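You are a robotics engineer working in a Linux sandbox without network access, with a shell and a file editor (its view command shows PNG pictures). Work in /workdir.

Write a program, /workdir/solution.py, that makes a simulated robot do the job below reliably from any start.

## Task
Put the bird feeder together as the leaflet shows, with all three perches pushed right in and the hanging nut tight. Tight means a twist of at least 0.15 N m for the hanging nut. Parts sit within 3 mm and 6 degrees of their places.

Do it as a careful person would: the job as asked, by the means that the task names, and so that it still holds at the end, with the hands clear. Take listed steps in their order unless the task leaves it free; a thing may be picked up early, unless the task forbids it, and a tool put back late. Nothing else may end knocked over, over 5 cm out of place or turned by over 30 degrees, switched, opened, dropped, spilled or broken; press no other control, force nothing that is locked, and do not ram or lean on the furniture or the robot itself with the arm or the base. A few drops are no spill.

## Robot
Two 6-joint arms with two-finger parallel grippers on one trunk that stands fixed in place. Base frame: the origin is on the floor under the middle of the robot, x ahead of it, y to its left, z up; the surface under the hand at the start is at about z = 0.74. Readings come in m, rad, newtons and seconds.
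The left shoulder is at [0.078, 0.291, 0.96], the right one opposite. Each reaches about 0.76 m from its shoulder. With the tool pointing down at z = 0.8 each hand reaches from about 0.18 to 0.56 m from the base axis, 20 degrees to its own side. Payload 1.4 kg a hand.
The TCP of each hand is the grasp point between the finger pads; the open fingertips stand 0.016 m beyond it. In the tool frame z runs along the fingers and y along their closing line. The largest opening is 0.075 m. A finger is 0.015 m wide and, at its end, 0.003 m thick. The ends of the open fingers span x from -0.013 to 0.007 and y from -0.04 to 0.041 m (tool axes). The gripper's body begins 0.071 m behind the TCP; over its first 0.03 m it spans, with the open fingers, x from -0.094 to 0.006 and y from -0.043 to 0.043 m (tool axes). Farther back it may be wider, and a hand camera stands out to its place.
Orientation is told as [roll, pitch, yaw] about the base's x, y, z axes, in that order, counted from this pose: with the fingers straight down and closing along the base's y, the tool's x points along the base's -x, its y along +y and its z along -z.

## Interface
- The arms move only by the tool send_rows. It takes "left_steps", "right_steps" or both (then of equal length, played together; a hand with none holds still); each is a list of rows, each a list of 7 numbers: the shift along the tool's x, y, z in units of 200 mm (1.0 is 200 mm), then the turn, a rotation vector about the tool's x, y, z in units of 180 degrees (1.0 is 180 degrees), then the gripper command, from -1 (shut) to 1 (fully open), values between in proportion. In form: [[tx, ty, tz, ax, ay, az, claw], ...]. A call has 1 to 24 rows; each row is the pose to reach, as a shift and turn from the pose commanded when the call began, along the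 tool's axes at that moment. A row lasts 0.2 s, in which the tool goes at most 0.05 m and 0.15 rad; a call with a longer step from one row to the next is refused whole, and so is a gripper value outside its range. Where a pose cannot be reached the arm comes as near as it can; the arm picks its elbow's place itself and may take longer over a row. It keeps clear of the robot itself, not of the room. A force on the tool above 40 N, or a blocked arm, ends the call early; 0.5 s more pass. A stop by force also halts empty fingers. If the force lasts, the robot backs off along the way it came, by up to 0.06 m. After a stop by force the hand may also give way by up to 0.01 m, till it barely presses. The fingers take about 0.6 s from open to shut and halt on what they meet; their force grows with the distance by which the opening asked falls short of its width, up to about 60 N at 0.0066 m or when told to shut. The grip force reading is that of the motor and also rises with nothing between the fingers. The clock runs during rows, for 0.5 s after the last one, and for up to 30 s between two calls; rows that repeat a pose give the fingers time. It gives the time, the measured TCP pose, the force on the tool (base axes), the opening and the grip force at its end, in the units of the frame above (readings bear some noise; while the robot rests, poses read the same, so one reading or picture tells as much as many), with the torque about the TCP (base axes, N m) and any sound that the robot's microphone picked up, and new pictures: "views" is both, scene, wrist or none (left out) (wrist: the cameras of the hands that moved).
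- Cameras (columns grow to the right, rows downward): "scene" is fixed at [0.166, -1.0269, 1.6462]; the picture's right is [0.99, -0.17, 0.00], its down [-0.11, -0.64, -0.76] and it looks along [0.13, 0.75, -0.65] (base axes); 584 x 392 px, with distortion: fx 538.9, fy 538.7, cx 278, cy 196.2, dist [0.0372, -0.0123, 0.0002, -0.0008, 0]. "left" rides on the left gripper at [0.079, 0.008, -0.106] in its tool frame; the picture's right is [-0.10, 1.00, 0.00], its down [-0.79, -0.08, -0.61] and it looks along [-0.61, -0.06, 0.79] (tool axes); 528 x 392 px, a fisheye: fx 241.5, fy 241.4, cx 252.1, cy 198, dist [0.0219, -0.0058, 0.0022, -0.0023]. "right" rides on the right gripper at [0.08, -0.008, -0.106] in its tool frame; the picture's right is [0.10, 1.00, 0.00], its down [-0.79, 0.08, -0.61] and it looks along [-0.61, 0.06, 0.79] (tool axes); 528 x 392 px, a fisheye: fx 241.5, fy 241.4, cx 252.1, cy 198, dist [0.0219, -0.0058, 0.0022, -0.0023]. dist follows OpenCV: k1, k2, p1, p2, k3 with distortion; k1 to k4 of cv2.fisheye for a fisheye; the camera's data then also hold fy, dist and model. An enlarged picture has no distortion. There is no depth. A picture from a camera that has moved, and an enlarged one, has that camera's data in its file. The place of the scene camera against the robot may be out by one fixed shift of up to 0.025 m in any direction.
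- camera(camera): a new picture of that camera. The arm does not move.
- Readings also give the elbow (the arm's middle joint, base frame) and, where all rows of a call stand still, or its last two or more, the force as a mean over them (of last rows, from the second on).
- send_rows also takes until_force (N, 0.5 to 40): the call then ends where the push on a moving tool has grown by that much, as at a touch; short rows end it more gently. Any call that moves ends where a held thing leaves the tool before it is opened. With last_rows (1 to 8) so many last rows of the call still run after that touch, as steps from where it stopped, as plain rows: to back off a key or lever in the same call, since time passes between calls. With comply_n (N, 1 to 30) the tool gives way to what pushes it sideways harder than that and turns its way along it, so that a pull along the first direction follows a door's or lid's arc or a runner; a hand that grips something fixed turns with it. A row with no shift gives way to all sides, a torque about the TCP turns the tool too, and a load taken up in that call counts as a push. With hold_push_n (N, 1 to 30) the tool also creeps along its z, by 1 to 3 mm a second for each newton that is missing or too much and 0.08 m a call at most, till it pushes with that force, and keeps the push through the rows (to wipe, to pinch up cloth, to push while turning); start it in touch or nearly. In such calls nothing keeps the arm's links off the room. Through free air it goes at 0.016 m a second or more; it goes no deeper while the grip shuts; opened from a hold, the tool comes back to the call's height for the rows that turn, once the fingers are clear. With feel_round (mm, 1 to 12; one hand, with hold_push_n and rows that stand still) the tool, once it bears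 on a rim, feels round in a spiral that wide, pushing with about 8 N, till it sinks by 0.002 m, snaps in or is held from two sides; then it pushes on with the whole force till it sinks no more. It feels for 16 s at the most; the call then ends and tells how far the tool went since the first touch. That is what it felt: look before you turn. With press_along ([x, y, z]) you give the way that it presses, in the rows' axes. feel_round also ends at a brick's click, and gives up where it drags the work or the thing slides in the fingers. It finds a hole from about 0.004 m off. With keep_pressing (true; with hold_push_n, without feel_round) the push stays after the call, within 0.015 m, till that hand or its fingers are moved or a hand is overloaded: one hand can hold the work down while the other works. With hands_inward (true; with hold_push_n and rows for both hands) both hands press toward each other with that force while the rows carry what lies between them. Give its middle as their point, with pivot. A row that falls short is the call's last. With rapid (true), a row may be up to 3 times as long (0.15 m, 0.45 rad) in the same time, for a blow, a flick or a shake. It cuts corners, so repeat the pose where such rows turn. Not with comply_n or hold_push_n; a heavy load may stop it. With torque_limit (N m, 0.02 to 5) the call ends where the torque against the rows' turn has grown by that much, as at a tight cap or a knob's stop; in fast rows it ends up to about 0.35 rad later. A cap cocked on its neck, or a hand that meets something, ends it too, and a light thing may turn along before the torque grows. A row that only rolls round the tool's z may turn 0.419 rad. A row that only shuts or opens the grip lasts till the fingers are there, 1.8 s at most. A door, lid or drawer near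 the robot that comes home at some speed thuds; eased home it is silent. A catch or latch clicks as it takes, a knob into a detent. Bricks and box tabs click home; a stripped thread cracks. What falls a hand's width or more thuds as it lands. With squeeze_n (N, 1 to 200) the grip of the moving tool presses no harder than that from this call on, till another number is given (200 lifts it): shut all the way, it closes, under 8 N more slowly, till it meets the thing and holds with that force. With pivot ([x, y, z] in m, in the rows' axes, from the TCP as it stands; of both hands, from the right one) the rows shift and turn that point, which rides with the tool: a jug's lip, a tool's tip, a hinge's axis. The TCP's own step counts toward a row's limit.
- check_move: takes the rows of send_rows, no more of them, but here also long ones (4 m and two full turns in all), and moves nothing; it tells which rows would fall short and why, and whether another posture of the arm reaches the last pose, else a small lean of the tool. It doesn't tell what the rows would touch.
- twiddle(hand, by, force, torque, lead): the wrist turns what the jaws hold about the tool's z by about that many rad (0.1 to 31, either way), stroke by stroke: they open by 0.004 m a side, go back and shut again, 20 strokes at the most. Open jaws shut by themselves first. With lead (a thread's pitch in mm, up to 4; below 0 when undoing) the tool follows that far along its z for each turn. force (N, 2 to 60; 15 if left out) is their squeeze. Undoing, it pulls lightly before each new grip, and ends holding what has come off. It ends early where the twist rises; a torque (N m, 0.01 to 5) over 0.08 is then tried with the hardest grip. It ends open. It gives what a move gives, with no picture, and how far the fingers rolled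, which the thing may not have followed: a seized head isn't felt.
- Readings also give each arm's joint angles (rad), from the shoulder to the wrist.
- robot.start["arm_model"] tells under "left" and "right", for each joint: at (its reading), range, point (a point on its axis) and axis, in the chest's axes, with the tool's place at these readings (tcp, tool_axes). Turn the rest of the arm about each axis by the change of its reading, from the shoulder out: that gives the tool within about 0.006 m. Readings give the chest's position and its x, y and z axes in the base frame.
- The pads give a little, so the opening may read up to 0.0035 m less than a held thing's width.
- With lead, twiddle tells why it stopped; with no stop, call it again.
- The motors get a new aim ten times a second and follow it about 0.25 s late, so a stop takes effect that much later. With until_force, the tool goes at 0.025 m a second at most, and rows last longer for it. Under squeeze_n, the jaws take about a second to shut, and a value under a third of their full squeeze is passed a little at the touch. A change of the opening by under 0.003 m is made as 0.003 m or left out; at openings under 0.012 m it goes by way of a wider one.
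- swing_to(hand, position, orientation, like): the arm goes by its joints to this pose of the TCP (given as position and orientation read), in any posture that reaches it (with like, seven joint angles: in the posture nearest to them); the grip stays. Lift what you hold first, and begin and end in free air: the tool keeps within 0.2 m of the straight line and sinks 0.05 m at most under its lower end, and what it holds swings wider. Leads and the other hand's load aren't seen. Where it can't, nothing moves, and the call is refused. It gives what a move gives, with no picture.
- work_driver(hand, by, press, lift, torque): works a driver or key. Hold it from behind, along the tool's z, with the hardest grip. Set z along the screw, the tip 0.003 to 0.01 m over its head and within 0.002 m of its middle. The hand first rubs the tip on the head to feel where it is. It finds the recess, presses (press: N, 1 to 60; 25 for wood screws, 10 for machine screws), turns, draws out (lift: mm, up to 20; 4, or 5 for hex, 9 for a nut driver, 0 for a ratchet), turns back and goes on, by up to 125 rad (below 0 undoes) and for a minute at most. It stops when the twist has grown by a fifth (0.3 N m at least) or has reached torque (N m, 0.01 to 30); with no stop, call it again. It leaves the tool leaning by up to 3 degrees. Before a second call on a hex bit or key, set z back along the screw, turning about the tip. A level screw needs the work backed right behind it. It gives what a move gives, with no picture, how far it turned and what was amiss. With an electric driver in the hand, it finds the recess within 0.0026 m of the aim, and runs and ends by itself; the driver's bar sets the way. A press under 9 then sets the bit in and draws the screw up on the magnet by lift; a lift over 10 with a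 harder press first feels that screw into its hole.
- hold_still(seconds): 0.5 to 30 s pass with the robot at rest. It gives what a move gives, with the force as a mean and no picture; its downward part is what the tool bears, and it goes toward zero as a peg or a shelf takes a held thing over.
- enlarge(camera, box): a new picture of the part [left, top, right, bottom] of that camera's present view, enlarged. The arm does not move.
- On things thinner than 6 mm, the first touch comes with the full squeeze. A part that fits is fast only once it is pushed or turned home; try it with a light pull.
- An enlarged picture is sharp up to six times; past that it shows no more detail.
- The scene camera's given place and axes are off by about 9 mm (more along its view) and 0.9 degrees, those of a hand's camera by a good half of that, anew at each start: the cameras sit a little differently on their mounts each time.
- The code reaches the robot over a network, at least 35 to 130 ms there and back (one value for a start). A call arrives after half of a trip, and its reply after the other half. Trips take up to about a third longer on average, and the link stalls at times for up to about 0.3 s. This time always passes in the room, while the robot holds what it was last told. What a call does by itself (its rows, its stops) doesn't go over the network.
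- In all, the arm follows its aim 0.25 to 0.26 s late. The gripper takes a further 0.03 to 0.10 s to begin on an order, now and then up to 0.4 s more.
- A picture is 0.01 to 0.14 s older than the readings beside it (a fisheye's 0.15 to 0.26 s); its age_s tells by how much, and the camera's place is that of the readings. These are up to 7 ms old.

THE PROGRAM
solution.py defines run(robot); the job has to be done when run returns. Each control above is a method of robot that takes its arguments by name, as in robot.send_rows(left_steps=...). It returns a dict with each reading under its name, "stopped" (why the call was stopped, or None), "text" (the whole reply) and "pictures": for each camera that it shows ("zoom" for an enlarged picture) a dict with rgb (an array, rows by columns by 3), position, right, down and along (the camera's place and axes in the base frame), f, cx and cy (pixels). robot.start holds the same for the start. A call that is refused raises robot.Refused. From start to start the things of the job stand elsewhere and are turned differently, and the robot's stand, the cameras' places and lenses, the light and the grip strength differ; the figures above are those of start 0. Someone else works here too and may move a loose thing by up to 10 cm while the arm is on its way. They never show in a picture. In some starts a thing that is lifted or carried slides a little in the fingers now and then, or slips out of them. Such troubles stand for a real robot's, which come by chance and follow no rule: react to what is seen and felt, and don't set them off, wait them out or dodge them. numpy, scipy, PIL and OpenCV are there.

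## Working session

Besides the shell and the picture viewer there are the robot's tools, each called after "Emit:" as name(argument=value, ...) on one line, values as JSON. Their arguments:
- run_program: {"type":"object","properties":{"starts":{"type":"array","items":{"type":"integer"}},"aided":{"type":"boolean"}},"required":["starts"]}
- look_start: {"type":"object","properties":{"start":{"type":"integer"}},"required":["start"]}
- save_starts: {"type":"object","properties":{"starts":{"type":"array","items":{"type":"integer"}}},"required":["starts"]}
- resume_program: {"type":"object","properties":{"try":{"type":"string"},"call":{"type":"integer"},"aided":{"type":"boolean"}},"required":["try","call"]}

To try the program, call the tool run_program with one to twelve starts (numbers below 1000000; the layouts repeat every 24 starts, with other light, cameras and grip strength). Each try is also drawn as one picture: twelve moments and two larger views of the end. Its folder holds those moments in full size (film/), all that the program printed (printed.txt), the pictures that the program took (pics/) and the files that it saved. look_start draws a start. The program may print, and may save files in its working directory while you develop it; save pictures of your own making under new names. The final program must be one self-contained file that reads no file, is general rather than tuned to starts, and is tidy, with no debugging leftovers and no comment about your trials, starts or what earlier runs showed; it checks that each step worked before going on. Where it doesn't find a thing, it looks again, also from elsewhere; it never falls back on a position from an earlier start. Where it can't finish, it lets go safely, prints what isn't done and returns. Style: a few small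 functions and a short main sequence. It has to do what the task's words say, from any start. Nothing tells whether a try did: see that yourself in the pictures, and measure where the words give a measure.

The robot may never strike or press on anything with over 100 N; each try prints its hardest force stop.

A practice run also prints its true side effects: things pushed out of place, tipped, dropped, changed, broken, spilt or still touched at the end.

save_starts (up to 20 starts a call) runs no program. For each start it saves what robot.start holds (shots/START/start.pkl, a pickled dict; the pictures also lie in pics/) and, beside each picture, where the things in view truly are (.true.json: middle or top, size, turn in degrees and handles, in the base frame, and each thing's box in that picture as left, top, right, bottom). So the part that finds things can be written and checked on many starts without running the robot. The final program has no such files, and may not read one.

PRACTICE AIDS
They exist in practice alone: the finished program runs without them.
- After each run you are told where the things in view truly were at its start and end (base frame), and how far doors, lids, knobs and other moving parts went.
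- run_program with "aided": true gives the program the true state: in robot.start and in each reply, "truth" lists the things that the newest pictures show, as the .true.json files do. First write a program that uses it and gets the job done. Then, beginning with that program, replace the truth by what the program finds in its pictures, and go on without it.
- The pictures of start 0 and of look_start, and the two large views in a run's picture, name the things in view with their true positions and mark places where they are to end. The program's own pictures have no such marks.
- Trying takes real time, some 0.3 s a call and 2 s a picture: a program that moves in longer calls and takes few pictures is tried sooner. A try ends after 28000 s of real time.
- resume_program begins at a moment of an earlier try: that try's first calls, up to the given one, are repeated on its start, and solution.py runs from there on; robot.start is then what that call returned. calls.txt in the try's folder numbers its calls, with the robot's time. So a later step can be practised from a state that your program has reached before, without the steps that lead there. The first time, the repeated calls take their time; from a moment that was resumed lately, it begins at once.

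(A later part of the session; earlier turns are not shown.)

```bash
cd /workdir && cat src/d_arm.py
```

```text
# ---------------------------------------------------------------- moving

ARMS_APART = 0.035                                 # the robot itself keeps its arms about this far from each other
JOINT_CHOICES = np.arange(1, 64)[:, None] >> np.arange(6) & 1
STIFFNESS = array([80, 80, 80, 10, 10, 10])        # of the joints, in N m per rad


class Arm(Hand):
    """Drives one arm. `aim` is where its motors are told to be; they stick within `friction` of it."""

    def __init__(self, bench, side):
        super().__init__(bench.belief, bench.robot.start, side)
        self.bench, self.claw, self.torque = bench, 1.0, np.zeros(3)
        self.read(tool_pose(bench.robot.start, side))
        self.aim, self.friction = self.joints, array([3, 8, 5.5, 6, 6.5, 6]) / 1000

    @property
    def other(self):
        return next(arm for arm in self.bench.arms if arm is not self)

    @property
    def held(self):
        return [part for part in self.bench.parts if part.known and part.rides_on(self)]

    def send(self, aims, loaded, **options):
        """Plays joint aims as rows, and tells whether a torque limit ended them. Only a load keeps a long lead."""
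        steps = twist_between(SAME, inv(self.linkage.forward(self.aim)) @ self.linkage.forward(array(aims)))
        rows = np.c_[steps[:, :3] / 0.2, steps[:, 3:] / pi, np.full(len(steps), self.claw)].tolist()
        try:
            reply = self.bench.robot.send_rows(**{self.side + "_steps": rows}, **options)
        except self.bench.robot.Refused as why:
            raise Trouble("a move was refused: %s" % why)
        self.read(tool_pose(reply, self.side))
        self.gap, self.torque = reply[self.side + "_finger_gap"], array(reply[self.side + "_wrist_torque"])
        lead = (aims[-1] - self.joints) * (not reply["stopped"])
        self.aim = self.joints + (lead if loaded else np.clip(lead, -self.friction, self.friction))
        if "meet the other arm" in reply["text"]:
            raise Trouble("the arms are in each other's way")
        if reply["stopped"] and "torque_limit" not in options:
            raise Trouble("the %s arm was stopped: %s" % (self.side, reply["stopped"]))
        return bool(reply["stopped"])

    def strain(self, joints, force):
        """How far ahead each joint has to be aimed for the fingertips to push with this force."""
        return self.linkage.screws(joints, 0.01 * Z)[:, :3] @ force / STIFFNESS

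    def follow(self, path, pace=1.0, push=np.zeros(3), **options):
        """Follows a dense path of joint angles at a share of the top speed, aiming ahead by each joint's friction."""
        if not np.isfinite(path).all():
            raise Trouble("the %s arm cannot reach" % self.side)
        steps = twist_between(*(self.linkage.forward(p) for p in (path[:-1], path[1:])))
        effort = np.max([norm(steps[:, :3]) / 0.04, norm(steps[:, 3:]) / 0.12, abs(np.diff(path, axis=0)).max(1) / 0.17], 0)
        clock = np.r_[0, np.cumsum(effort / pace + 1e-9)]
        count = int(clock[-1]) + 1
        ticks = np.r_[0.4, np.arange(1, count), count - 0.4, count] if count > 1 else np.ones(1)
        marks = np.stack([np.interp(np.r_[0, ticks] / count * clock[-1], clock, joint) for joint in path.T], 1)
        lead, aims = self.aim - self.joints, []
        for before, joints in zip(marks, marks[1:]):
            lead = np.where(abs(joints - before) > 0.0007, np.sign(joints - before) * self.friction, lead)
            aims.append(joints + lead + self.strain(joints, push))
        aims += aims[-1:] * (3 if count > 3 else 1)
        for first in range(0, len(aims), 22):
            if self.send(aims[first:first + 22], push.any() or first + 22 < len(aims), **options):
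                break

    def line(self, goal):
        """The joint angles along the straight way to this pose."""
        path = self.joints_for(nudge(self.pose, np.linspace(0, 1, 25)[:, None] * twist_between(self.pose, goal)))
        return np.vstack([self.joints, path[1:]])

    def glide(self, goal, pace=0.4):
        self.follow(self.line(goal), pace)

    def press(self, force):
        self.send([self.aim + share * self.strain(self.joints, force) for share in (0.3, 0.6, 1, 1)], True)

    def settle(self, goal, within=MM, point=np.zeros(3), axis=Z):
        """Glides to a pose, and trims until this point of the tool is close to its place, above all across the axis.
        As each joint that moves lands a little off, it moves only those that are worth it."""
        weights = np.diag([1, 1, 1, 0.04, 0.04, 0.04]) - np.pad(0.55 * np.outer(axis, axis), (0, 3))
        stuck = 0
        for attempt in range(8):
            miss = weights @ twist_between(self.pose @ frame(point), goal @ frame(point))
            if norm(miss) < within * (1 + 0.06 * attempt) or stuck == 2:
                return
            rates = weights @ self.linkage.screws(self.joints, point).T * JOINT_CHOICES[:, None]
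            turns = np.linalg.pinv(rates) @ miss
            costs = norm((rates @ turns[..., None])[..., 0] - miss) ** 2 + (rates ** 2).sum((1, 2)) * 0.003 ** 2
            start, lead = self.joints, self.aim - self.joints
            path = self.line(goal) if norm(miss) > 4 * MM else array([start, start + turns[costs.argmin()]])
            self.follow(path, 0.4)
            left = weights @ twist_between(self.pose @ frame(point), goal @ frame(point))
            stuck = (stuck + 1) * (left @ miss > 0.7 * miss @ miss)
            way = np.sign(path[-1] - start) * (abs(path[-1] - start) > 0.0007)
            short = np.clip((path[-1] - self.joints) * way, -0.01, 0.01) * (way * lead < 0)
            self.friction = np.clip(self.friction + 0.1 * short, 0.001, 0.016)

    def grip(self, gap, squeeze=30):
        """Opens the fingers to this gap, or shuts them with this force."""
        self.claw = float(np.clip(2 * gap / OPEN - 1, -1, 1))
        self.send([self.aim] * (3 if gap else 6), True, squeeze_n=squeeze)

    def balls(self, joints, gaps):
        """Spheres round hand and arm, some room to spare included: their centres for each posture, and radii."""
        links = frame(self.values[:3]) @ self.linkage.links(joints + self.bias(joints))
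        finger = np.vstack([FINGER_BALLS + [0, gap / 2, 0, 0] for gap in gaps])
        hand = np.vstack([finger, finger * [1, -1, 1, 1], PALM_BALLS + [0, 0, 0, 0.002]])
        points, outward = self.linkage.points, self.linkage.axes[4]
        centres = [apply(links[:, 5] @ self.linkage.tool, hand[:, :3]),
                   apply(links[:, 3], array([self.linkage.wrist + 0.068 * outward, points[3] + 0.045 * outward])),
                   apply(links[:, 2], np.linspace(points[2], points[3], 5)),
                   apply(links[:, 1], np.linspace(points[1], points[2], 4)[1:3])]
        return np.concatenate(centres, 1), np.r_[hand[:, 3], np.full(9, 0.052)]

    def clearance(self, joints, gaps=None, part=None):
        """For each posture, the least room round this arm with what it holds, or with these gaps at this part."""
        centres, radii = self.balls(joints, gaps or [self.gap])
        if self.held and part is None:
            skin = apply(inv(self.pose), np.vstack([apply(held.pose, held.kind.skin) for held in self.held]))
            centres = np.concatenate([centres, apply(self.pose_at(joints), skin)], 1)
            radii = np.r_[radii, np.zeros(len(skin))]
        return (self.room(centres, self.held + [part], ARMS_APART) - radii).min(1)

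    def room(self, points, ignored, spare=0.0):
        """How far points are from the other arm and from all else but these parts."""
        theirs, sizes = self.other.balls(self.other.joints[None], [self.other.gap])
        apart = (cdist(theirs[0], points.reshape(-1, 3)) - sizes[:, None]).min(0).reshape(points.shape[:-1])
        return np.minimum(self.bench.distance(points, ignored), apart - spare)

    def leeway(self, joints):
        """How far each posture is from the joints' limits and from a stretched elbow."""
        low, high = self.linkage.limits.T
        return np.nan_to_num(np.minimum(np.minimum(joints - low, high - joints).min(-1), 0.43 * joints[..., 2] ** 2), nan=-1)

    def way_out(self, poses):
        """The freest short path away from one of these poses: up, back along the fingers, or toward the shoulder."""
        paths = []
        for pose in poses:
            back, home = -pose[:3, 2], unit((self.linkage.points[0] - pose[:3, 3]) * [1, 1, 0])
            paths += [self.joints_for(shift(unit(way), np.linspace(0, 0.045, 16)) @ pose)
                      for way in (Z, back, Z + back, 3 * Z + home, Z + home)]
        paths = [path for path in paths if self.leeway(path).min() > 0]
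        if not paths:
            raise Trouble("the %s arm has no way out" % self.side)
        return max(paths, key=lambda path: np.minimum(self.clearance(path[::3]), 0.004).sum()
                   + 0.02 * min(self.leeway(path).min(), 0.1))

    def withdraw(self):
        self.follow(self.way_out([self.pose]), 0.4)

    def rate(self, poses, gaps, part):
        """Marks from 0 to 1 for each row of stations: 0 if one is out of reach or touches something."""
        joints = self.joints_for(poses.reshape(-1, 4, 4)).reshape(poses.shape[:-2] + (6,))
        marks = np.clip((self.leeway(joints).min(-1) - 0.04) / 0.3, 0, 1) ** 0.5
        marks *= abs(np.diff(np.nan_to_num(joints), axis=-2)).max((-1, -2), initial=0) < 1
        for station in range(poses.shape[-3])[::-1]:
            alive = marks > 0
            if alive.any():
                room = self.clearance(joints[alive, station], gaps, part)
                marks[alive] *= np.clip((room - 0.002) / 0.01, 0, 1) ** 0.4
        return marks

    def levelled(self, joints, ups, heights=None):
        """These postures with the tool leant so that these directions in it point up, and at these heights."""
        poses = self.pose_at(joints)
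        poses[:, :3, :3] = rot(np.cross((poses[:, :3, :3] @ ups[..., None])[..., 0], Z)) @ poses[:, :3, :3]
        if heights is not None:
            poses[:, 2, 3] = heights
        return self.joints_for(poses)

    def route(self, goal, room, scatter):
        """A dense path to these joint angles that keeps this room, or as much as its ends allow; or None.
        What is held stays level if it is to end so."""
        ends, dice = array([self.joints, goal]), np.random.default_rng(0)
        tips, tight = self.pose_at(ends), self.clearance(ends) - 0.002
        level = self.held and norm(tips[0, 2, :3] - tips[1, 2, :3]) < 0.2

        def is_free(path):
            away = cdist(self.pose_at(path)[:, :3, 3], tips[:, :3, 3])
            return self.clearance(path) >= np.minimum((tight + 0.15 * away).min(1), room)

        def between(a, b):
            path = np.linspace(a, b, int(abs(a - b).max() / 0.025) + 2)
            rows = np.linspace(*self.pose_at(array([a, b]))[:, 2], len(path))
            return self.levelled(path, unit(rows[:, :3]), rows[:, 3]) if level else path

        def is_open(a, b):
            path = between(a, b)
            return self.leeway(path).min() > min(self.leeway(ends).min() - 0.01, 0.02) and is_free(path).all()

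        if is_open(*ends):
            return between(*ends)
        mixed = ends[0] + dice.uniform(0, 1, (600, 6)) * (ends[1] - ends[0]) + dice.normal(0, scatter, (600, 6))
        for _ in range(2 * bool(level)):
            mixed = self.levelled(mixed[self.leeway(mixed) > 0], tips[0, 2, :3])
        nodes = np.vstack([self.joints_for(chain(shift(Z, 0.015 * np.arange(1, 9) ** 1.33), tips)), mixed])
        nodes = nodes[self.leeway(nodes) > 0.04]
        nodes = np.vstack([ends, nodes[is_free(nodes)][:90]])
        cost, proven = cdist(nodes, nodes) + 0.2, set()
        for _ in range(400):
            before, way = dijkstra(cost, indices=0, return_predecessors=True)[1], [1]
            while before[way[0]] >= 0:
                way.insert(0, before[way[0]])
            if len(way) == 1:
                break
            for a, b in set(zip(way, way[1:])) - proven:
                if not is_open(nodes[a], nodes[b]):
                    cost[a, b] = cost[b, a] = 0
                    break
                proven.add((a, b))
            else:
                return np.vstack([between(nodes[a], nodes[b]) for a, b in zip(way, way[1:])])
        return None

    def travel(self, goal):
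        """Goes to a pose through free air."""
        if not self.try_travel(goal):
            raise Trouble("no free way for the %s arm" % self.side)

    def try_travel(self, goal):
        joints = self.joints_for(goal)
        for room, scatter in ((0.02, 0.3), (0.015, 0.6), (0.01, 0.2)) * int(self.leeway(joints) > 0):
            path = self.route(joints, room, scatter)
            if path is not None:
                self.follow(path, 0.7 if self.held else 1)
                return True
        return False


class Bench:
    """The robot, its arms, the parts, and the room round them."""
    PLATFORM = array([(-0.2, -0.44, 0.80), (0.168, 0.44, 0.862)])
    SIDES = 0.56

    def __init__(self, robot):
        self.robot, self.belief = robot, Belief()
        self.parts = [Part(self.belief, kind) for kind in (DISH, ROOF, COLLAR, CONE, TUBE, PERCH, PERCH, PERCH, NUT)]
        self.dish, self.roof, self.collar, self.cone, self.tube, *self.perches, self.nut = self.parts
        self.rod = Part(self.belief, ROD, self.dish, shift(Z, ROD_TOP))
        self.arms = self.left, self.right = Arm(self, "left"), Arm(self, "right")
        self.board, self.cradles = array([(0.17, -0.5), (0.7, 0.5)]), []
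        self.floor = BOARD + 0.09                          # until the parts are found, all stay above the tallest

    def distance(self, points, ignored=(), room=True):
        """How far points are from the parts and cradles, and from the board, platform, leaflet and side tables.
        Long distances come out too short."""
        cylinders = [(part.pose @ pose, *sizes) for part in self.parts if part.known and part not in ignored
                     for pose, *sizes in part.kind.bulk] + self.cradles
        shape, points = points.shape[:-1], points.reshape(-1, 3)
        x, y, z = points.T
        least = np.full(len(points), np.inf)
        if room:
            far_edge = self.board[1, 0] if self.floor == BOARD else 0.5
            leaflet = np.maximum(0.9 * (far_edge + 0.015 - x) + 0.43 * (z - BOARD), z - 1.01)
            platform = norm(points - np.clip(points, *self.PLATFORM))
            sides = np.maximum(self.SIDES - abs(y), z - 0.98)
            least = np.min([z - self.floor + 0.0015, leaflet, platform, sides], 0)
        for pose, radius, low, high in cylinders:
            away = cdist(apply(pose, Z[None] * (low + high) / 2), points)[0] - np.hypot(radius, (high - low) / 2)
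            near = np.flatnonzero(away < np.minimum(least, 0.075))
            u, v, w = apply(inv(pose), points[near]).T
            out, beyond = np.hypot(u, v) - radius, np.maximum(low - w, w - high)
            away[near] = np.where((out > 0) & (beyond > 0), np.hypot(out, beyond), np.maximum(out, beyond))
            least = np.minimum(least, away)
        return least.reshape(shape)
```

```bash
cd /workdir && cat src/e_look.py
```

```text
# ---------------------------------------------------------------- finding the parts

AGREE = 0.55


def margin(arm, part):
    """How far from its believed place a part may show to this camera."""
    jacobian = part.seen_from(arm.camera)[:3]
    return 0.006 + 2.5 * np.sqrt(np.linalg.eigvalsh(jacobian @ arm.belief.cov @ jacobian.T).max())


def photograph(arm, part=None):
    """A picture from the hand's camera, enlarged on where the part may be; None if that is out of view."""
    if part is None:
        data = arm.bench.robot.camera(camera=arm.side)["pictures"][arm.side]
    else:
        points = apply(inv(arm.camera.pose) @ part.pose, part.kind.skin)
        usable = arm.lens.shows(points) & (unit(points)[:, 2] > 0.55)
        if usable.mean() < 0.4:
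            return None
        pixels = arm.lens.pixels(points[usable])
        border = (margin(arm, part) / norm(points[usable]) * arm.lens.focal[0])[:, None]
        low, high = (pixels - border).min(0), (pixels + border).max(0)
        half = np.clip((high - low).max() / 2, 44, 150)
        middle = np.clip((low + high) / 2, half, arm.lens.size - half - 1)
        corners = np.r_[middle - half, middle + half].astype(int).tolist()
        data = arm.bench.robot.enlarge(camera=arm.side, box=corners)["pictures"]["zoom"]
    picture = Picture(data)
    arm.read(picture.read_pose @ inv(arm.mount))
    return picture


def blockers(arm, part=None):
    """The solids that may hide the part from this camera, with their poses in the camera's frame."""
    found = [solid for hand in arm.bench.arms if part is not hand.tips for solid in hand.solids()]
    found.append(([Hull(box(*arm.bench.PLATFORM.T / MM))], SAME))
    eye = arm.camera.pose[:3, 3]
    for other in arm.bench.parts:
        if other.known and other is not (part.parent if part is arm.bench.rod else part) and not other.kind.clear:
            if part is None or norm(np.cross(other.middle - eye, unit(part.middle - eye))) < (
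                    other.kind.radius + 1.5 * part.kind.radius):
                found.append((other.kind.solids, other.pose))
    return [(solids, inv(arm.camera.pose) @ pose) for solids, pose in found]


def measure(arm, part, picture, yaws=(0,)):
    """Finds the part in the picture near where it is believed, at one of these turns, and updates the belief.
    Tells whether it is there, or gives None if too little of it can show."""
    camera, kind, hiding = arm.camera.pose, part.kind, blockers(arm, part)
    crop = Crop(picture, kind, inv(camera) @ part.pose, margin(arm, part))

    def expected():
        rows, sight = both(camera).T @ part.seen_from(arm.camera), apply(inv(camera), part.middle)
        to_origin = lever((inv(camera) @ part.pose)[:3, 3] - sight)
        noise = to_origin @ np.diag(np.repeat([0.12 * MM, 0.15 * MM / kind.radius], 3) ** 2) @ to_origin.T
        noise[:3, :3] += np.outer(sight, sight) * 0.004 ** 2
        return rows, rows @ arm.belief.cov @ rows.T + noise

    if len(yaws) > 1:
        turns = frame(part.middle, np.multiply.outer(yaws, Z)) @ frame(-part.middle) @ part.pose
        part.local = turns[scan(crop, kind, inv(camera) @ turns, expected()[1], hiding)[0]]
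    prior, (jacobian, doubt) = inv(camera) @ part.pose, expected()
    _, pose, left_open = scan(crop, kind, prior[None], doubt, hiding)
    pose, information, agreement = fit(crop, kind, sift(crop, kind, pose, left_open, hiding), prior, doubt, hiding)
    twist = twist_between(prior, pose)
    if not information.any():
        return None
    seen = agreement > AGREE and twist @ solve(doubt, twist) < 40
    if seen:
        arm.belief.update(jacobian, doubt, twist, information)
    return bool(seen)


def look(arm, part):
    """Measures a part in a new picture; if it isn't as believed, allows that it was pushed or has slid."""
    picture = photograph(arm, part)
    seen = picture and measure(arm, part, picture)
    if seen is False and part in arm.bench.parts:
        before = arm.belief.cov.copy()
        part.loosen(spread(4, 4, 4, 6, 6, 6) if part.parent else spread(6, 6, 0, 0, 0, 8 * bool(part.kind.period)))
        seen = measure(arm, part, photograph(arm, part) or picture)
        if not seen:
            arm.belief.cov = before
    return seen


def search(arm, wanted, picture):
    """Looks over the board from where the hand is for those of these parts whose place isn't known."""
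    bench = arm.bench
    for part in wanted:
        if part.known:
            continue
        kind = part.kind
        height = 0.015 if kind is DISH else apply(kind.rest, kind.middle)[2]
        spots = colour_spots(from_above(picture, arm.camera.pose, height, blockers(arm)), kind)
        places = np.dstack([GRID, np.full(spots.shape, BOARD + 0.015)])
        spots[bench.distance(places, room=False) < 0.006] = 0
        spots[(abs(GRID - bench.board.mean(0)) > np.ptp(bench.board, axis=0) / 2 + 0.03).any(-1)] = 0
        for _ in range(2):
            if spots.max() < 0.12:
                break
            place = GRID.reshape(-1, 2)[spots.argmax()]
            spots[norm(GRID - place) < max(0.03, 0.7 * kind.radius)] = 0
            part.rest(*place, 0, 4 + 0.12 * kind.radius / MM)
            aim_along(arm, part)
            close = photograph(arm, part)
            part.known = bool(close) and measure(arm, part, close, np.arange(0, kind.period + 1e-3, 10 * DEG))
            if part.known:
                break


def aim_along(arm, part):
    """Notes that a part's place was read off this camera's picture, so that it shares the camera's errors."""
    change = np.eye(len(arm.belief.cov))
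    carried = (lever(part.pose[:3, 3] - arm.camera.pose[:3, 3]) @ arm.camera.jacobian())[:3]
    sight = part.pose[:3, 3] - arm.camera.pose[:3, 3]
    change[part.errors][:2] += (carried - np.outer(sight / sight[2], carried[2]))[:2]
    arm.belief.cov = change @ arm.belief.cov @ change.T


def hand_poses(at, yaws, tilts, rolls=0.0):
    """Poses of the tool at a point; with a positive tilt the camera rises over that point."""
    return chain(frame(at), spin(Z, yaws), FINGERS_DOWN, spin(Y, tilts), spin(X, rolls))


def lookouts(arm):
    side = 1 if arm.side == "left" else -1
    return [hand_poses((x, side * y, z), side * yaw, tilt)[0] for x, y, z, yaw, tilt in (
        (0.38, 0.22, 1.04, -0.4, -0.35), (0.3, 0.33, 1.0, 0, -0.05), (0.45, 0.33, 1.0, 0, -0.3),
        (0.3, 0.12, 1.0, -0.5, -0.05))]


def park(*arms):
    """Takes arms to their side, as far as the way is free; twice, as one may first be in the other's way."""
    for arm in arms * len(arms):
        home = lookouts(arm)[1]
        if abs(arm.joints - arm.joints_for(home)).max() > 0.15:
            arm.try_travel(home)


def watch(arm, point, prefer, distances=(0.19, 0.25, 0.32)):
    """Brings the camera to see a point past the fingers, from the free place that gets the best mark for its joint
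    angles, the way to the camera and its distance. Tells whether there was such a place."""
    if any(part.kind is ROOF for part in arm.held):
        sights = unit(array([(-0.04, 0, 1)]))
    else:
        sights = unit(array([(-0.25, 0, 1), (-0.7, 0.65, 0.75), (-0.7, -0.65, 0.75)]))[:3 if arm.gap < 0.02 else 1]
    aimed = frame(-arm.mount[:3, 3] - np.multiply.outer(distances, sights))
    poses = chain(hand_poses(point, angles(18), np.arange(-1.3, 0.61, 0.19), np.arange(-0.9, 1, 0.3)), aimed)
    joints, eyes = arm.joints_for(poses), (poses @ arm.mount)[:, :3, 3] - point
    marks = np.where(arm.leeway(joints) > 0.06, prefer(np.nan_to_num(joints), unit(eyes), norm(eyes)), -99)
    ranked = np.argsort(-marks)[:min((marks > -99).sum(), 1500)]
    sight_lines = point + eyes[ranked, None] * np.linspace(0.2, 0.9, 8)[:, None]
    open_view = (arm.room(sight_lines, arm.held + arm.other.held) / norm(sight_lines - point)).min(1, initial=0.25)
    marks = marks[ranked] + 5 * open_view
    ranked = ranked[np.argsort(-marks)[:(open_view > 0).sum()]]
    for batch in np.array_split(ranked, 10):
        free = batch[arm.clearance(joints[batch]) > 0.022] if len(batch) else []
        if len(free) and arm.try_travel(poses[free[0]]):
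            return True
    return False


def watch_across(arm, point, axis, steep):
    """Brings the camera to see a point from close by, across this axis, and about this steeply from above."""
    return watch(arm, point, lambda joints, ways, distances: -abs(ways @ axis) - 0.5 * abs(ways[:, 2] - steep)
                 - 4 * distances - 0.05 * norm(joints - arm.joints))


def watch_near(arm, point, pose):
    """Brings the camera to see a point from a posture close to that for this pose, so that their errors are alike."""
    near = arm.joints_for(pose)
    return watch(arm, point, lambda joints, ways, distances: -norm(joints - near) - 2 * distances)


def calibrate(arm):
    """Looks at the dish from postures far apart, which shows the errors of the arm's joints and camera."""
    dish, visited = arm.bench.dish, [arm.joints]

    def novelty(joints, ways, distances):
        return cdist(joints, visited).min(1) - 0.25 * norm(joints - arm.joints) - 9 * (ways[:, 2] < 0.6)

    for distance in (0.33, 0.33, 0.3, 0.3, 0.27, 0.27):
        if watch(arm, dish.pose[:3, 3] + 0.02 * Z, novelty, [distance]):
            visited.append(arm.joints)
            look(arm, dish)


def outline_board(bench, greys):
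    """Puts the board where these maps from above are grey, with other colours round it."""
    size = (BOARD_SIZE / 0.0025).astype(int)
    kernel = np.pad(np.ones(size), 12, constant_values=-2)
    score = cv2.filter2D(np.sign(np.sum(greys, 0)).astype(np.float32), -1, kernel, borderType=cv2.BORDER_CONSTANT)
    bench.board = GRID.reshape(-1, 2)[score.argmax()] + np.outer((-0.5, 0.5), BOARD_SIZE)


def sweep(bench, wanted):
    """Searches for these parts from one lookout after another; tells whether all were found."""
    for arm, pose in [(arm, pose) for arm in bench.arms for pose in lookouts(arm)]:
        if not all(part.known for part in wanted):
            park(arm.other)
            arm.try_travel(pose)
            search(arm, wanted, photograph(arm))
    return all(part.known for part in wanted)


def find(bench, wanted):
    if not sweep(bench, wanted):
        raise Trouble("cannot find the " + next(part.kind.name for part in wanted if not part.known))


def take_stock(bench):
    """Looks whether the loose parts are still where they were, and finds those that aren't."""
    for part in bench.parts:
        if part.known and part.parent is None:
            arm = min(bench.arms, key=lambda arm: norm(arm.pose[:3, 3] - part.middle))
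            part.known = look(arm, part) is not False or bool(look(arm.other, part))
    find(bench, bench.parts)


def survey(bench):
    """Learns the errors of both arms, and finds the board and all parts."""
    for arm in bench.arms:
        for pose in lookouts(arm)[1::-1]:
            arm.travel(pose)
            if look(arm, arm.tips):
                break
        arm.grip(0)
    find(bench, [bench.dish])
    greys = []
    for arm in bench.arms:
        park(arm.other)
        calibrate(arm)
        for pose in lookouts(arm)[:2]:
            arm.travel(pose)
            colour = from_above(photograph(arm), arm.camera.pose, 0, blockers(arm))
            greys.append(np.where(norm(colour) < 0.25, 1.5, -1.0 * (colour[..., 0] < 9)))
    outline_board(bench, greys)
    bench.floor = BOARD
    find(bench, bench.parts)
    bench.cradles = [(perch.pose @ shift(X, 0.009), 0.011, z * MM, (z + 6) * MM) for perch in bench.perches for z in (20, 60.5)]
```

```bash
cd /workdir && cat src/f_handle.py
```

```text
# ---------------------------------------------------------------- handling

ROUND = spin(Z, angles(18))
LIFT = shift(Z, 0.045)


class Grip:
    """Ways to hold a part: poses of the tool in its frame, turns that leave it the same, width, squeeze,
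    how much wider the fingers open, and poses that are second best."""

    def __init__(self, poses, turns, width, squeeze, slack=22, makeshift=()):
        self.poses, self.worth = array([*poses, *makeshift]), np.repeat([1, 0.4], [len(poses), len(makeshift)])
        self.turns, self.width, self.squeeze = turns, width * MM, squeeze
        self.gap = min((width + slack) * MM, OPEN)

    def holds(self, arm):
        return arm.claw == -1 and abs(arm.gap - self.width + 0.001) < 0.004


def tip_grips(heights, tilts, yaws=0.0, across=SAME):
    """Poses of the tool that hold with the ends of the fingers at these heights of a part's axis."""
    return chain(shift(Z, array(heights) * MM), across, hand_poses(0 * Z, yaws, array(tilts) * DEG), shift(Z, -0.01))


GRIPS = {
    DISH: Grip(tip_grips((160, 177), (-30, -15, 0), angles(18)), SAME[None], 6, 60),
    CONE: Grip(np.vstack([tip_grips(9.5, (12, 16, 20)), tip_grips(11, (-10, -25))]), ROUND, 38, 35),
    COLLAR: Grip(tip_grips(46, (-30, 12, 16, 20), angles(18)[:6]), THIRDS, 56, 40),
    PERCH: Grip(tip_grips(49.5, (-25, -15, -5, 5, 12), pi, inv(LYING)), spin(Z, angles(36)), 12, 60, 8,
                tip_grips(49.5, (-10, 0), pi, inv(LYING)) @ shift(Z, -0.004)),
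    TUBE: Grip(tip_grips((55, 70), (-55, -40, -25, -10)), ROUND, 54.6, 20),
    ROOF: Grip(tip_grips(26, (-45, -30, -15, 0, 12)), ROUND, 25.2, 45),
    NUT: Grip(tip_grips(6, (-130, -110, -95, -80, -70, 70, 90, 110, 130)), ROUND, 26, 45, 18),
}


def rate_ways(arm, part, way, holds, grip=None):
    """The tool's poses along a part's way for each turn and hold, and their marks."""
    grip = grip or GRIPS[part.kind]
    stations = way @ (grip.turns[:, None] @ holds)[:, :, None]
    return stations, arm.rate(stations, [grip.gap, grip.width], part)


def from_over(pose):
    return array([LIFT, SAME]) @ pose


def best(plans):
    """A plan is a tuple with its mark first."""
    return max(plans, key=lambda plan: plan[0])


def plan_carry(bench, part, way, detour=0.0):
    """The mark, arm and hold for picking a part up and bringing it along a way. A hold that can only be taken
    after the part has been moved counts with the share `detour`."""
    plans, holds = [], GRIPS[part.kind].poses
    ends = [rate_ways(arm, part, way, holds)[1].max(0) * GRIPS[part.kind].worth for arm in bench.arms]
    for arm, marks in zip(bench.arms, array(ends)):
        if marks.any():
            marks[marks > 0] *= rate_ways(arm, part, from_over(part.pose), holds[marks > 0])[1].max(0)
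        plans.append((marks.max(), arm, holds[marks.argmax()]))
    if detour * np.max(ends) > best(plans)[0]:
        lifted = max(rate_ways(arm, part, from_over(part.pose), holds)[1].max() for arm in bench.arms)
        plans.append((detour * np.max(ends) * lifted ** 0.3, None, None))
    return best(plans)


def grasp(arm, part, hold):
    """Shuts the hand on a part."""
    grip = GRIPS[part.kind]
    arm.grip(grip.gap)
    stations, marks = rate_ways(arm, part, from_over(part.pose), hold[None])
    if not marks.any():
        raise Trouble("the %s arm cannot reach the %s" % (arm.side, part.kind.name))
    above, at = stations[marks.argmax(), 0]
    chosen = inv(part.pose) @ at
    arm.travel(above)
    for height in (0.02, 0):
        if not look(arm, part):
            raise Trouble("cannot see the " + part.kind.name)
        arm.settle(shift(Z, height) @ part.pose @ chosen, 1.3 * MM + 0.1 * height)
    arm.grip(0, grip.squeeze)
    if not grip.holds(arm):
        raise Trouble("missed the " + part.kind.name)
    part.picked_at = part.pose
    part.place(arm, inv(chosen), spread(0.1, 0.4, 0.1, 1, 0.1, 1))
    allow_slide(part, 2)


def allow_slide(part, size):
    """Allows that a held part has slid by some millimetres, and as many degrees, between the pads."""
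    to_origin = lever(part.local[:3, 3] - 0.01 * Z)
    part.loosen(to_origin @ spread(*size * array([1, 0.1, 1, 0.3, 1.3, 0.3])) @ to_origin.T)


def pick(arm, part, hold, lift=0.045):
    grasp(arm, part, hold)
    arm.settle(shift(Z, lift) @ arm.pose, 3 * MM)
    if not look(arm, part):
        raise Trouble("lost the " + part.kind.name)


class Track:
    """A straight way of a held part along the z of a frame fixed on another part; stations are heights on it."""

    def __init__(self, arm, part, base, frames, stations):
        self.arm, self.part, self.base, grip = arm, part, base, GRIPS[part.kind]
        ways = base.pose @ chain(frames, grip.turns)[:, None] @ shift(Z, array(stations))
        marks = arm.rate(ways @ inv(part.local), [grip.gap, grip.width], part)
        if marks.max() == 0:
            raise Trouble("the %s arm cannot bring the %s there" % (arm.side, part.kind.name))
        self.frame = chain(frames, grip.turns)[marks.argmax()]

    def tool(self, height):
        return self.base.pose @ self.frame @ shift(Z, height) @ inv(self.part.local)

    @property
    def height(self):
        return (inv(self.base.pose @ self.frame) @ self.part.pose)[2, 3]

    def settle(self, height, within):
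        self.arm.settle(self.tool(height), within, self.part.local[:3, 3], self.part.pose[:3, 2])

    def sink(self, stop):
        """Goes down in short steps as long as the part follows; tells whether it got there."""
        for height in np.r_[np.arange(self.height - 0.006, stop, -0.006), stop - 0.002, stop - 0.003]:
            self.arm.glide(self.tool(height), 0.25)
            if self.height < stop + 0.001 or self.height > height + 0.0045:
                break
        return self.height < stop + 0.002


def let_go(arm, part, parent):
    """Opens the fingers, a little wider than for taking the part if there is room, and takes the hand away."""
    part.attach(parent)
    gaps = np.minimum(GRIPS[part.kind].gap + array([0, 0.005, 0.01]), OPEN)
    arm.grip(max(gaps, key=lambda gap: gap + min(3 * (arm.clearance(arm.joints[None], [gap], part)[0] - 0.002), 0)))
    arm.withdraw()


def look_over(arm, parts):
    """Looks at parts that stand together, from half above; tells whether the first was seen."""
    watch(arm, parts[0].middle * [1, 1, 0] + Z * (BOARD + 0.04), lambda joints, ways, distances:
          -3 * abs(ways[:, 2] - 0.75) - 3 * abs(distances - 0.25) - 0.3 * norm(joints - arm.joints))
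    return [look(arm, part) for part in parts][0]


def set_down(arm, part, goal):
    grip = GRIPS[part.kind]
    goals = goal @ grip.turns
    goal = goals[arm.rate(from_over(goals[:, None]) @ inv(part.local), [grip.gap, grip.width], part).argmax()]
    arm.travel(shift(Z, 0.02) @ goal @ inv(part.local))
    allow_slide(part, 2)
    look(arm, part)
    arm.settle(shift(Z, 0.006) @ goal @ inv(part.local), 2 * MM)
    arm.glide(shift(Z, -0.002) @ goal @ inv(part.local), 0.15)
    let_go(arm, part, None)
    part.rest_again(5)
    if not look_over(arm, [other for other in (arm.bench.collar,) if other.parent is part] + [part]):
        raise Trouble("lost the " + part.kind.name)


def free_places(bench, part, spots):
    """The poses for those spots (x, y, yaw) at which a part, with all that rides on it, would stand free on the board."""
    load = [other for other in bench.parts if other.known and other.rides_on(part)]
    skin = apply(part.kind.rest @ inv(part.pose), np.vstack([apply(other.pose, other.kind.skin) for other in load]))
    skin = np.vstack([skin * [share, share, 1] for share in (0.3, 0.65, 1)])
    on_board = (abs(spots[:, :2] - bench.board.mean(0)) < BOARD_SIZE / 2 - 0.6 * part.kind.bulk[0][1] - 0.015).all(1)
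    poses = frame(spots[on_board] * [1, 1, 0] + Z * BOARD, spots[on_board] * Z)
    room = bench.distance(apply(poses, skin[skin[:, 2] < 0.09]), load, room=False).min(1, initial=1)
    return poses[room > 0.012] @ shift(Z, -0.008 * (part.kind is PERCH)) @ part.kind.rest


def arrange(bench, part, mark, good):
    """Moves a part to the place on the board that gets the best mark, unless its mark is good already."""
    here, dice, top, chosen = part.local, np.random.default_rng(0), 1.5 * mark(), None
    spots = dice.uniform([bench.board[0, 0], -0.35, -pi], [bench.board[1, 0], 0.35, pi], (900, 3))
    for _ in range(3 * int(top < 1.5 * good)):
        for goal in free_places(bench, part, spots)[:120]:
            part.local = goal
            worth = mark()
            part.local = here
            if worth > top:
                ease, arm, hold = plan_carry(bench, part, from_over(goal))
                if worth * ease ** 0.3 > top:
                    top, chosen = worth * ease ** 0.3, (arm, hold, goal)
        spots = dice.normal(spot_of(chosen[2], part.kind), [0.02, 0.02, 0.25], (25, 3)) if chosen else spots[::-1]
    if chosen:
        arm, hold, goal = chosen
        pick(arm, part, hold, 0.02)
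        set_down(arm, part, goal)
        park(arm)


def prepare(bench, part, plan, good, outlook=lambda: 1):
    """Moves the feeder, while its rod is free, and then the part, if that makes for a better plan; gives the plan."""
    if not bench.roof.rides_on(bench.dish):
        arrange(bench, bench.dish, lambda: (ahead := outlook()) and ahead * plan(0.15)[0], good)
    arrange(bench, part, lambda: plan(0)[0], good)
    mark, *how = plan(0)
    if mark == 0 or outlook() == 0:
        raise Trouble("there is no room or reach for the " + part.kind.name)
    return how
```

```bash
cd /workdir && cat src/g_perch.py src/h_job.py
```

```text
# ---------------------------------------------------------------- fitting parts

HOME, MOUTH = 30 * MM, 48 * MM                     # how far out a tenon's tip is when home, and a socket's mouth
OVER = ROD_TOP + 7 * MM

# Heights over the board at which a part meets its fit, is let go, and sits.
HEIGHTS = {kind: array(heights) * MM for kind, heights in {
    CONE: (182, 52, 13.5), COLLAR: (26, 13.5, 13.5), TUBE: (72.5, 63.5, 63.5), ROOF: (168, 139.5, 139.5),
    NUT: (182, 178, 178)}.items()}
NUT_SEAT, PITCH = 172.3 * MM, 1 * MM
EYE_GRIP = Grip(tip_grips(25, (0, -10), pi / 2), spin(Z, angles(24)), 5.1, 40, 35)


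def doubt_across(part, base):
    """How unsure the part's place against its base is, across its own axis."""
    rows = (both(part.pose).T @ part.seen_from(base))[:2]
    return np.sqrt(np.linalg.eigvalsh(rows @ part.belief.cov @ rows.T).max())


def enter(track, meet, depth, marks):
    """Brings a held part onto or into its base at this height, and so much deeper. It looks at the part and at
    these marks, with the other hand too if need be; where the part bears on a rim, it backs off and tries again."""
    arm, part, eyes = track.arm, track.part, [track.arm]
    for attempt in range(5):
        track.settle(meet + 0.007, 1.5 * MM)
        allow_slide(part, 1)
        for eye in eyes:
            for thing in [part] + marks:
                look(eye, thing)
        if attempt in (1, 3) or attempt == 0 and doubt_across(part, track.base) > 0.6 * MM:
            arm.other.grip(0)
            point = apply(track.base.pose @ track.frame, Z * (meet + 0.007))
            if watch_across(arm.other, point, part.pose[:3, 2], 0.6 if part.kind is PERCH else 0.1):
                eyes = [arm, arm.other]
                for thing in marks + [part]:
                    look(arm.other, thing)
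        track.settle(meet + 0.003, 0.7 * MM)
        if track.sink(meet - depth):
            return
        arm.bench.dish.loosen(spread(1, 1, 0, 0, 0, 1))
    raise Trouble("the %s does not go in" % part.kind.name)


def confirm(arm, part, marks):
    """Looks at a part on the feeder, from elsewhere too if need be; tells whether it is where it is believed."""
    for steep in (None, 0.7, 0.3):
        if steep is None or watch(arm, part.middle, lambda joints, ways, distances: -3 * abs(ways[:, 2] - steep)
                                  - 3 * abs(distances - 0.22) - 0.2 * norm(joints - arm.joints)):
            if [look(arm, thing) for thing in marks + [part]][-1]:
                return True
    return False


def plan_perch(bench, perch, detour):
    taken = [other.local[:3, 2] for other in bench.perches if other.parent is bench.collar]
    way = shift(Z, array([MOUTH + 0.012, HOME]))
    return best((*plan_carry(bench, perch, bench.collar.pose @ socket @ way, detour), socket)
                for socket in SOCKETS if all(axis @ socket[:3, 2] < 0.5 for axis in taken))


def fit_perch(bench, perch, good):
    collar = bench.collar
    if perch.parent is not collar:
        arm, hold, socket = prepare(bench, perch, lambda detour: plan_perch(bench, perch, detour), good)
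        pick(arm, perch, hold)
        track = Track(arm, perch, collar, socket, [MOUTH + 0.012, HOME])
        watch_near(arm, collar.middle + 0.02 * Z, track.tool(MOUTH))
        if not any([look(arm, part) for part in (collar, bench.dish)]):
            raise Trouble("cannot see the feeder")
        arm.travel(track.tool(MOUTH + 0.017))
        enter(track, MOUTH, MOUTH - HOME - 0.004, [collar, bench.dish])
        arm.glide(track.tool(HOME), 0.25)
        push_home(arm, perch, socket, 2.5)
    socket = max(SOCKETS, key=lambda socket: socket[:3, 2] @ perch.local[:3, 2])
    for _ in range(3):
        if (inv(socket) @ perch.local)[2, 3] < HOME + 1.5 * MM:
            return
        _, arm, hold = plan_carry(bench, perch, from_over(perch.pose))
        park(arm.other)
        grasp(arm, perch, hold)
        push_home(arm, perch, socket, 5)
    raise Trouble("a perch does not go right in")


def push_home(arm, perch, socket, force):
    bench = arm.bench
    arm.press(-perch.pose[:3, 2] * force)
    let_go(arm, perch, bench.collar)
    perch.place(bench.collar, socket @ shift(Z, HOME), spread(2, 2, 1.5, 3, 3, 3))
    bench.dish.loosen(spread(1, 1, 0, 0, 0, 1))
    if not confirm(arm, perch, [bench.collar]):
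        check_not_dropped(bench, perch)


def check_not_dropped(bench, part):
    """For a part that was felt to go home but doesn't show there: makes sure that it doesn't lie on the board."""
    base, local, part.known = part.parent, part.local, False
    if sweep(bench, [part]):
        raise Trouble("the %s has come off" % part.kind.name)
    part.place(base, local, spread(1, 1, 1, 2, 2, 5))
    part.known = True


def plan_stack(bench, part, detour):
    return plan_carry(bench, part, bench.dish.pose @ shift(Z, np.linspace(OVER, HEIGHTS[part.kind][1], 3)), detour)


def plan_turning(bench):
    """The mark, the arm, and the tool's pose against the nut at the start of half a turn clockwise."""
    way = bench.dish.pose @ shift(Z, HEIGHTS[NUT][2]) @ spin(Z, -np.linspace(0, pi, 7))
    rated = [(rate_ways(arm, bench.nut, way, EYE_GRIP.poses, EYE_GRIP)[1], arm) for arm in bench.arms]
    return best((marks.max(), arm, chain(EYE_GRIP.turns, EYE_GRIP.poses)[marks.argmax()]) for marks, arm in rated)


def nut_outlook(bench):
    """How well the nut can be put on and turned where the feeder stands."""
    turning = plan_turning(bench)[0]
    return turning and min(1, 2 * turning, 8 * plan_stack(bench, bench.nut, 0.2)[0])


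def stack(bench, part, good):
    dish, (meet, stop, seat) = bench.dish, HEIGHTS[part.kind]
    if part.rides_on(dish):
        return
    arm, hold = prepare(bench, part, lambda detour: plan_stack(bench, part, detour), good,
                        lambda: nut_outlook(bench) if part is bench.roof else 1)
    pick(arm, part, hold)
    base = bench.collar if part is bench.tube else dish
    track = Track(arm, part, base, shift(Z, -FLOOR * (base is not dish)), np.linspace(OVER, stop, 3))
    marks = [other for other in (bench.collar, bench.roof, dish) if other.rides_on(dish)]
    watch_near(arm, bench.rod.pose[:3, 3] - 0.06 * Z, track.tool(OVER))
    if not any([look(arm, other) for other in marks + [bench.rod]]):
        raise Trouble("cannot see the feeder")
    arm.travel(track.tool(OVER + 0.006))
    try:
        lower(track, marks)
    except Trouble:
        arm.glide(track.tool(OVER + 0.006))
        raise
    let_go(arm, part, base)
    turn = turned(Z, X, part.local[:3, 0]) if part is bench.nut else turned(Z, X, track.frame[:3, 0])
    part.place(base, frame(track.frame[:3, 3] + Z * seat, Z * turn), spread(0.6, 0.6, 2, 1.5, 1.5, 3))
    if not confirm(arm, part, marks[-1:]):
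        check_not_dropped(bench, part)


def lower(track, marks):
    """Brings a held part from over the rod down to where it is let go."""
    arm, part, (meet, stop, _) = track.arm, track.part, HEIGHTS[track.part.kind]
    if meet < 0.1:
        allow_slide(part, 1)
        look(arm, part)
        arm.glide(track.tool(meet + 0.025))
    enter(track, meet, min(meet - stop, 0.012), marks + [arm.bench.rod] * int(meet > 0.1))
    if stop < meet - 0.013:
        park(arm.other)
        arm.glide(track.tool(stop + 0.008), 0.3)
        if not track.sink(stop):
            raise Trouble("the %s does not go down" % part.kind.name)


def tighten(bench, nut, good):
    """Turns the nut by its eye, half a turn at a time, until the wrist feels it tight."""
    dish, (mark, arm, first) = bench.dish, plan_turning(bench)
    if mark == 0:
        raise Trouble("cannot reach the nut's eye")

    def tool(turn):
        return dish.pose @ shift(Z, nut.local[2, 3]) @ spin(Z, -turn) @ first

    def reached(pose):
        return turned(Z, pose[:3, 1], tool(pi / 2)[:3, 1]) + pi / 2

    def swing(turn, **options):
        arm.follow(arm.joints_for(tool(np.linspace(reached(arm.pose), turn, 40))), **options)

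    arm.grip(EYE_GRIP.gap)
    way = arm.way_out(tool(np.linspace(0, pi, 7)))
    arm.travel(arm.pose_at(way[-1]))
    if not [look(arm, part) for part in (nut, bench.roof)][-1]:
        raise Trouble("cannot see the feeder")
    arm.follow(arm.way_out([tool(reached(arm.pose))])[::-1], 0.3)
    for _ in range(20):
        start = (turned(Z, nut.local[:3, 0], first[:3, 1]) + 0.3) % pi - 0.3
        swing(start)
        drag = max(abs(arm.torque[2]), 0.05)
        look(arm, bench.roof)
        arm.settle(tool(start), 1.2 * MM)
        arm.grip(0, EYE_GRIP.squeeze)
        if not EYE_GRIP.holds(arm):
            raise Trouble("missed the nut's eye")
        swing(pi, push=-4 * Z, torque_limit=0.3)
        twist, turn = arm.torque[2] - drag, reached(arm.pose) - start
        arm.grip(EYE_GRIP.gap)
        height = max(nut.local[2, 3] - PITCH * turn / 2 / pi, NUT_SEAT)
        nut.place(dish, frame(Z * height, Z * (turned(Z, X, first[:3, 1]) - start - turn)), spread(0.2, 0.2, 1, 0.2, 0.2, 5))
        dish.loosen(spread(1, 1, 0, 0, 0, 2))
        if twist > 0.22:
            way = arm.way_out(tool(np.linspace(0, pi, 7)))
            swing(reached(arm.pose_at(way[0])))
            arm.follow(way, 0.3)
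            return
    raise Trouble("the nut does not get tight")


# ---------------------------------------------------------------- the job

def free_hands(bench):
    """Puts back what a hand still holds, gives up what it has lost, and takes both hands away."""
    for arm in sorted(bench.arms, key=lambda arm: len(arm.held)):
        for part in [part for part in arm.held if part.parent is arm]:
            if GRIPS[part.kind].holds(arm):
                set_down(arm, part, part.picked_at)
            else:
                part.rest_again(30)
                part.known = False
        if arm.clearance(arm.joints[None])[0] < 0.005:
            arm.grip(min(arm.gap + 0.02, OPEN))
            arm.withdraw()
        park(arm)
    park(*bench.arms)


def attempt(bench, step, part):
    """Tries a step several times, each time asking for an easier layout; tells whether it worked."""
    for good in (0.15, 0.15, 0.25, 0.25, 0.35):
        try:
            free_hands(bench)
            take_stock(bench)
            step(bench, part, good)
            return True
        except Trouble as why:
            print("trouble with the %s: %s" % (part.kind.name, why))
    return False


def steps(bench):
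    return ([(stack, bench.cone), (stack, bench.collar)] + [(fit_perch, perch) for perch in bench.perches]
            + [(stack, bench.tube), (stack, bench.roof), (stack, bench.nut), (tighten, bench.nut)])


def run(robot):
    bench = Bench(robot)
    survey(bench)
    for step, part in steps(bench):
        if not attempt(bench, step, part):
            print("not done: the " + part.kind.name)
            break
    free_hands(bench)
```

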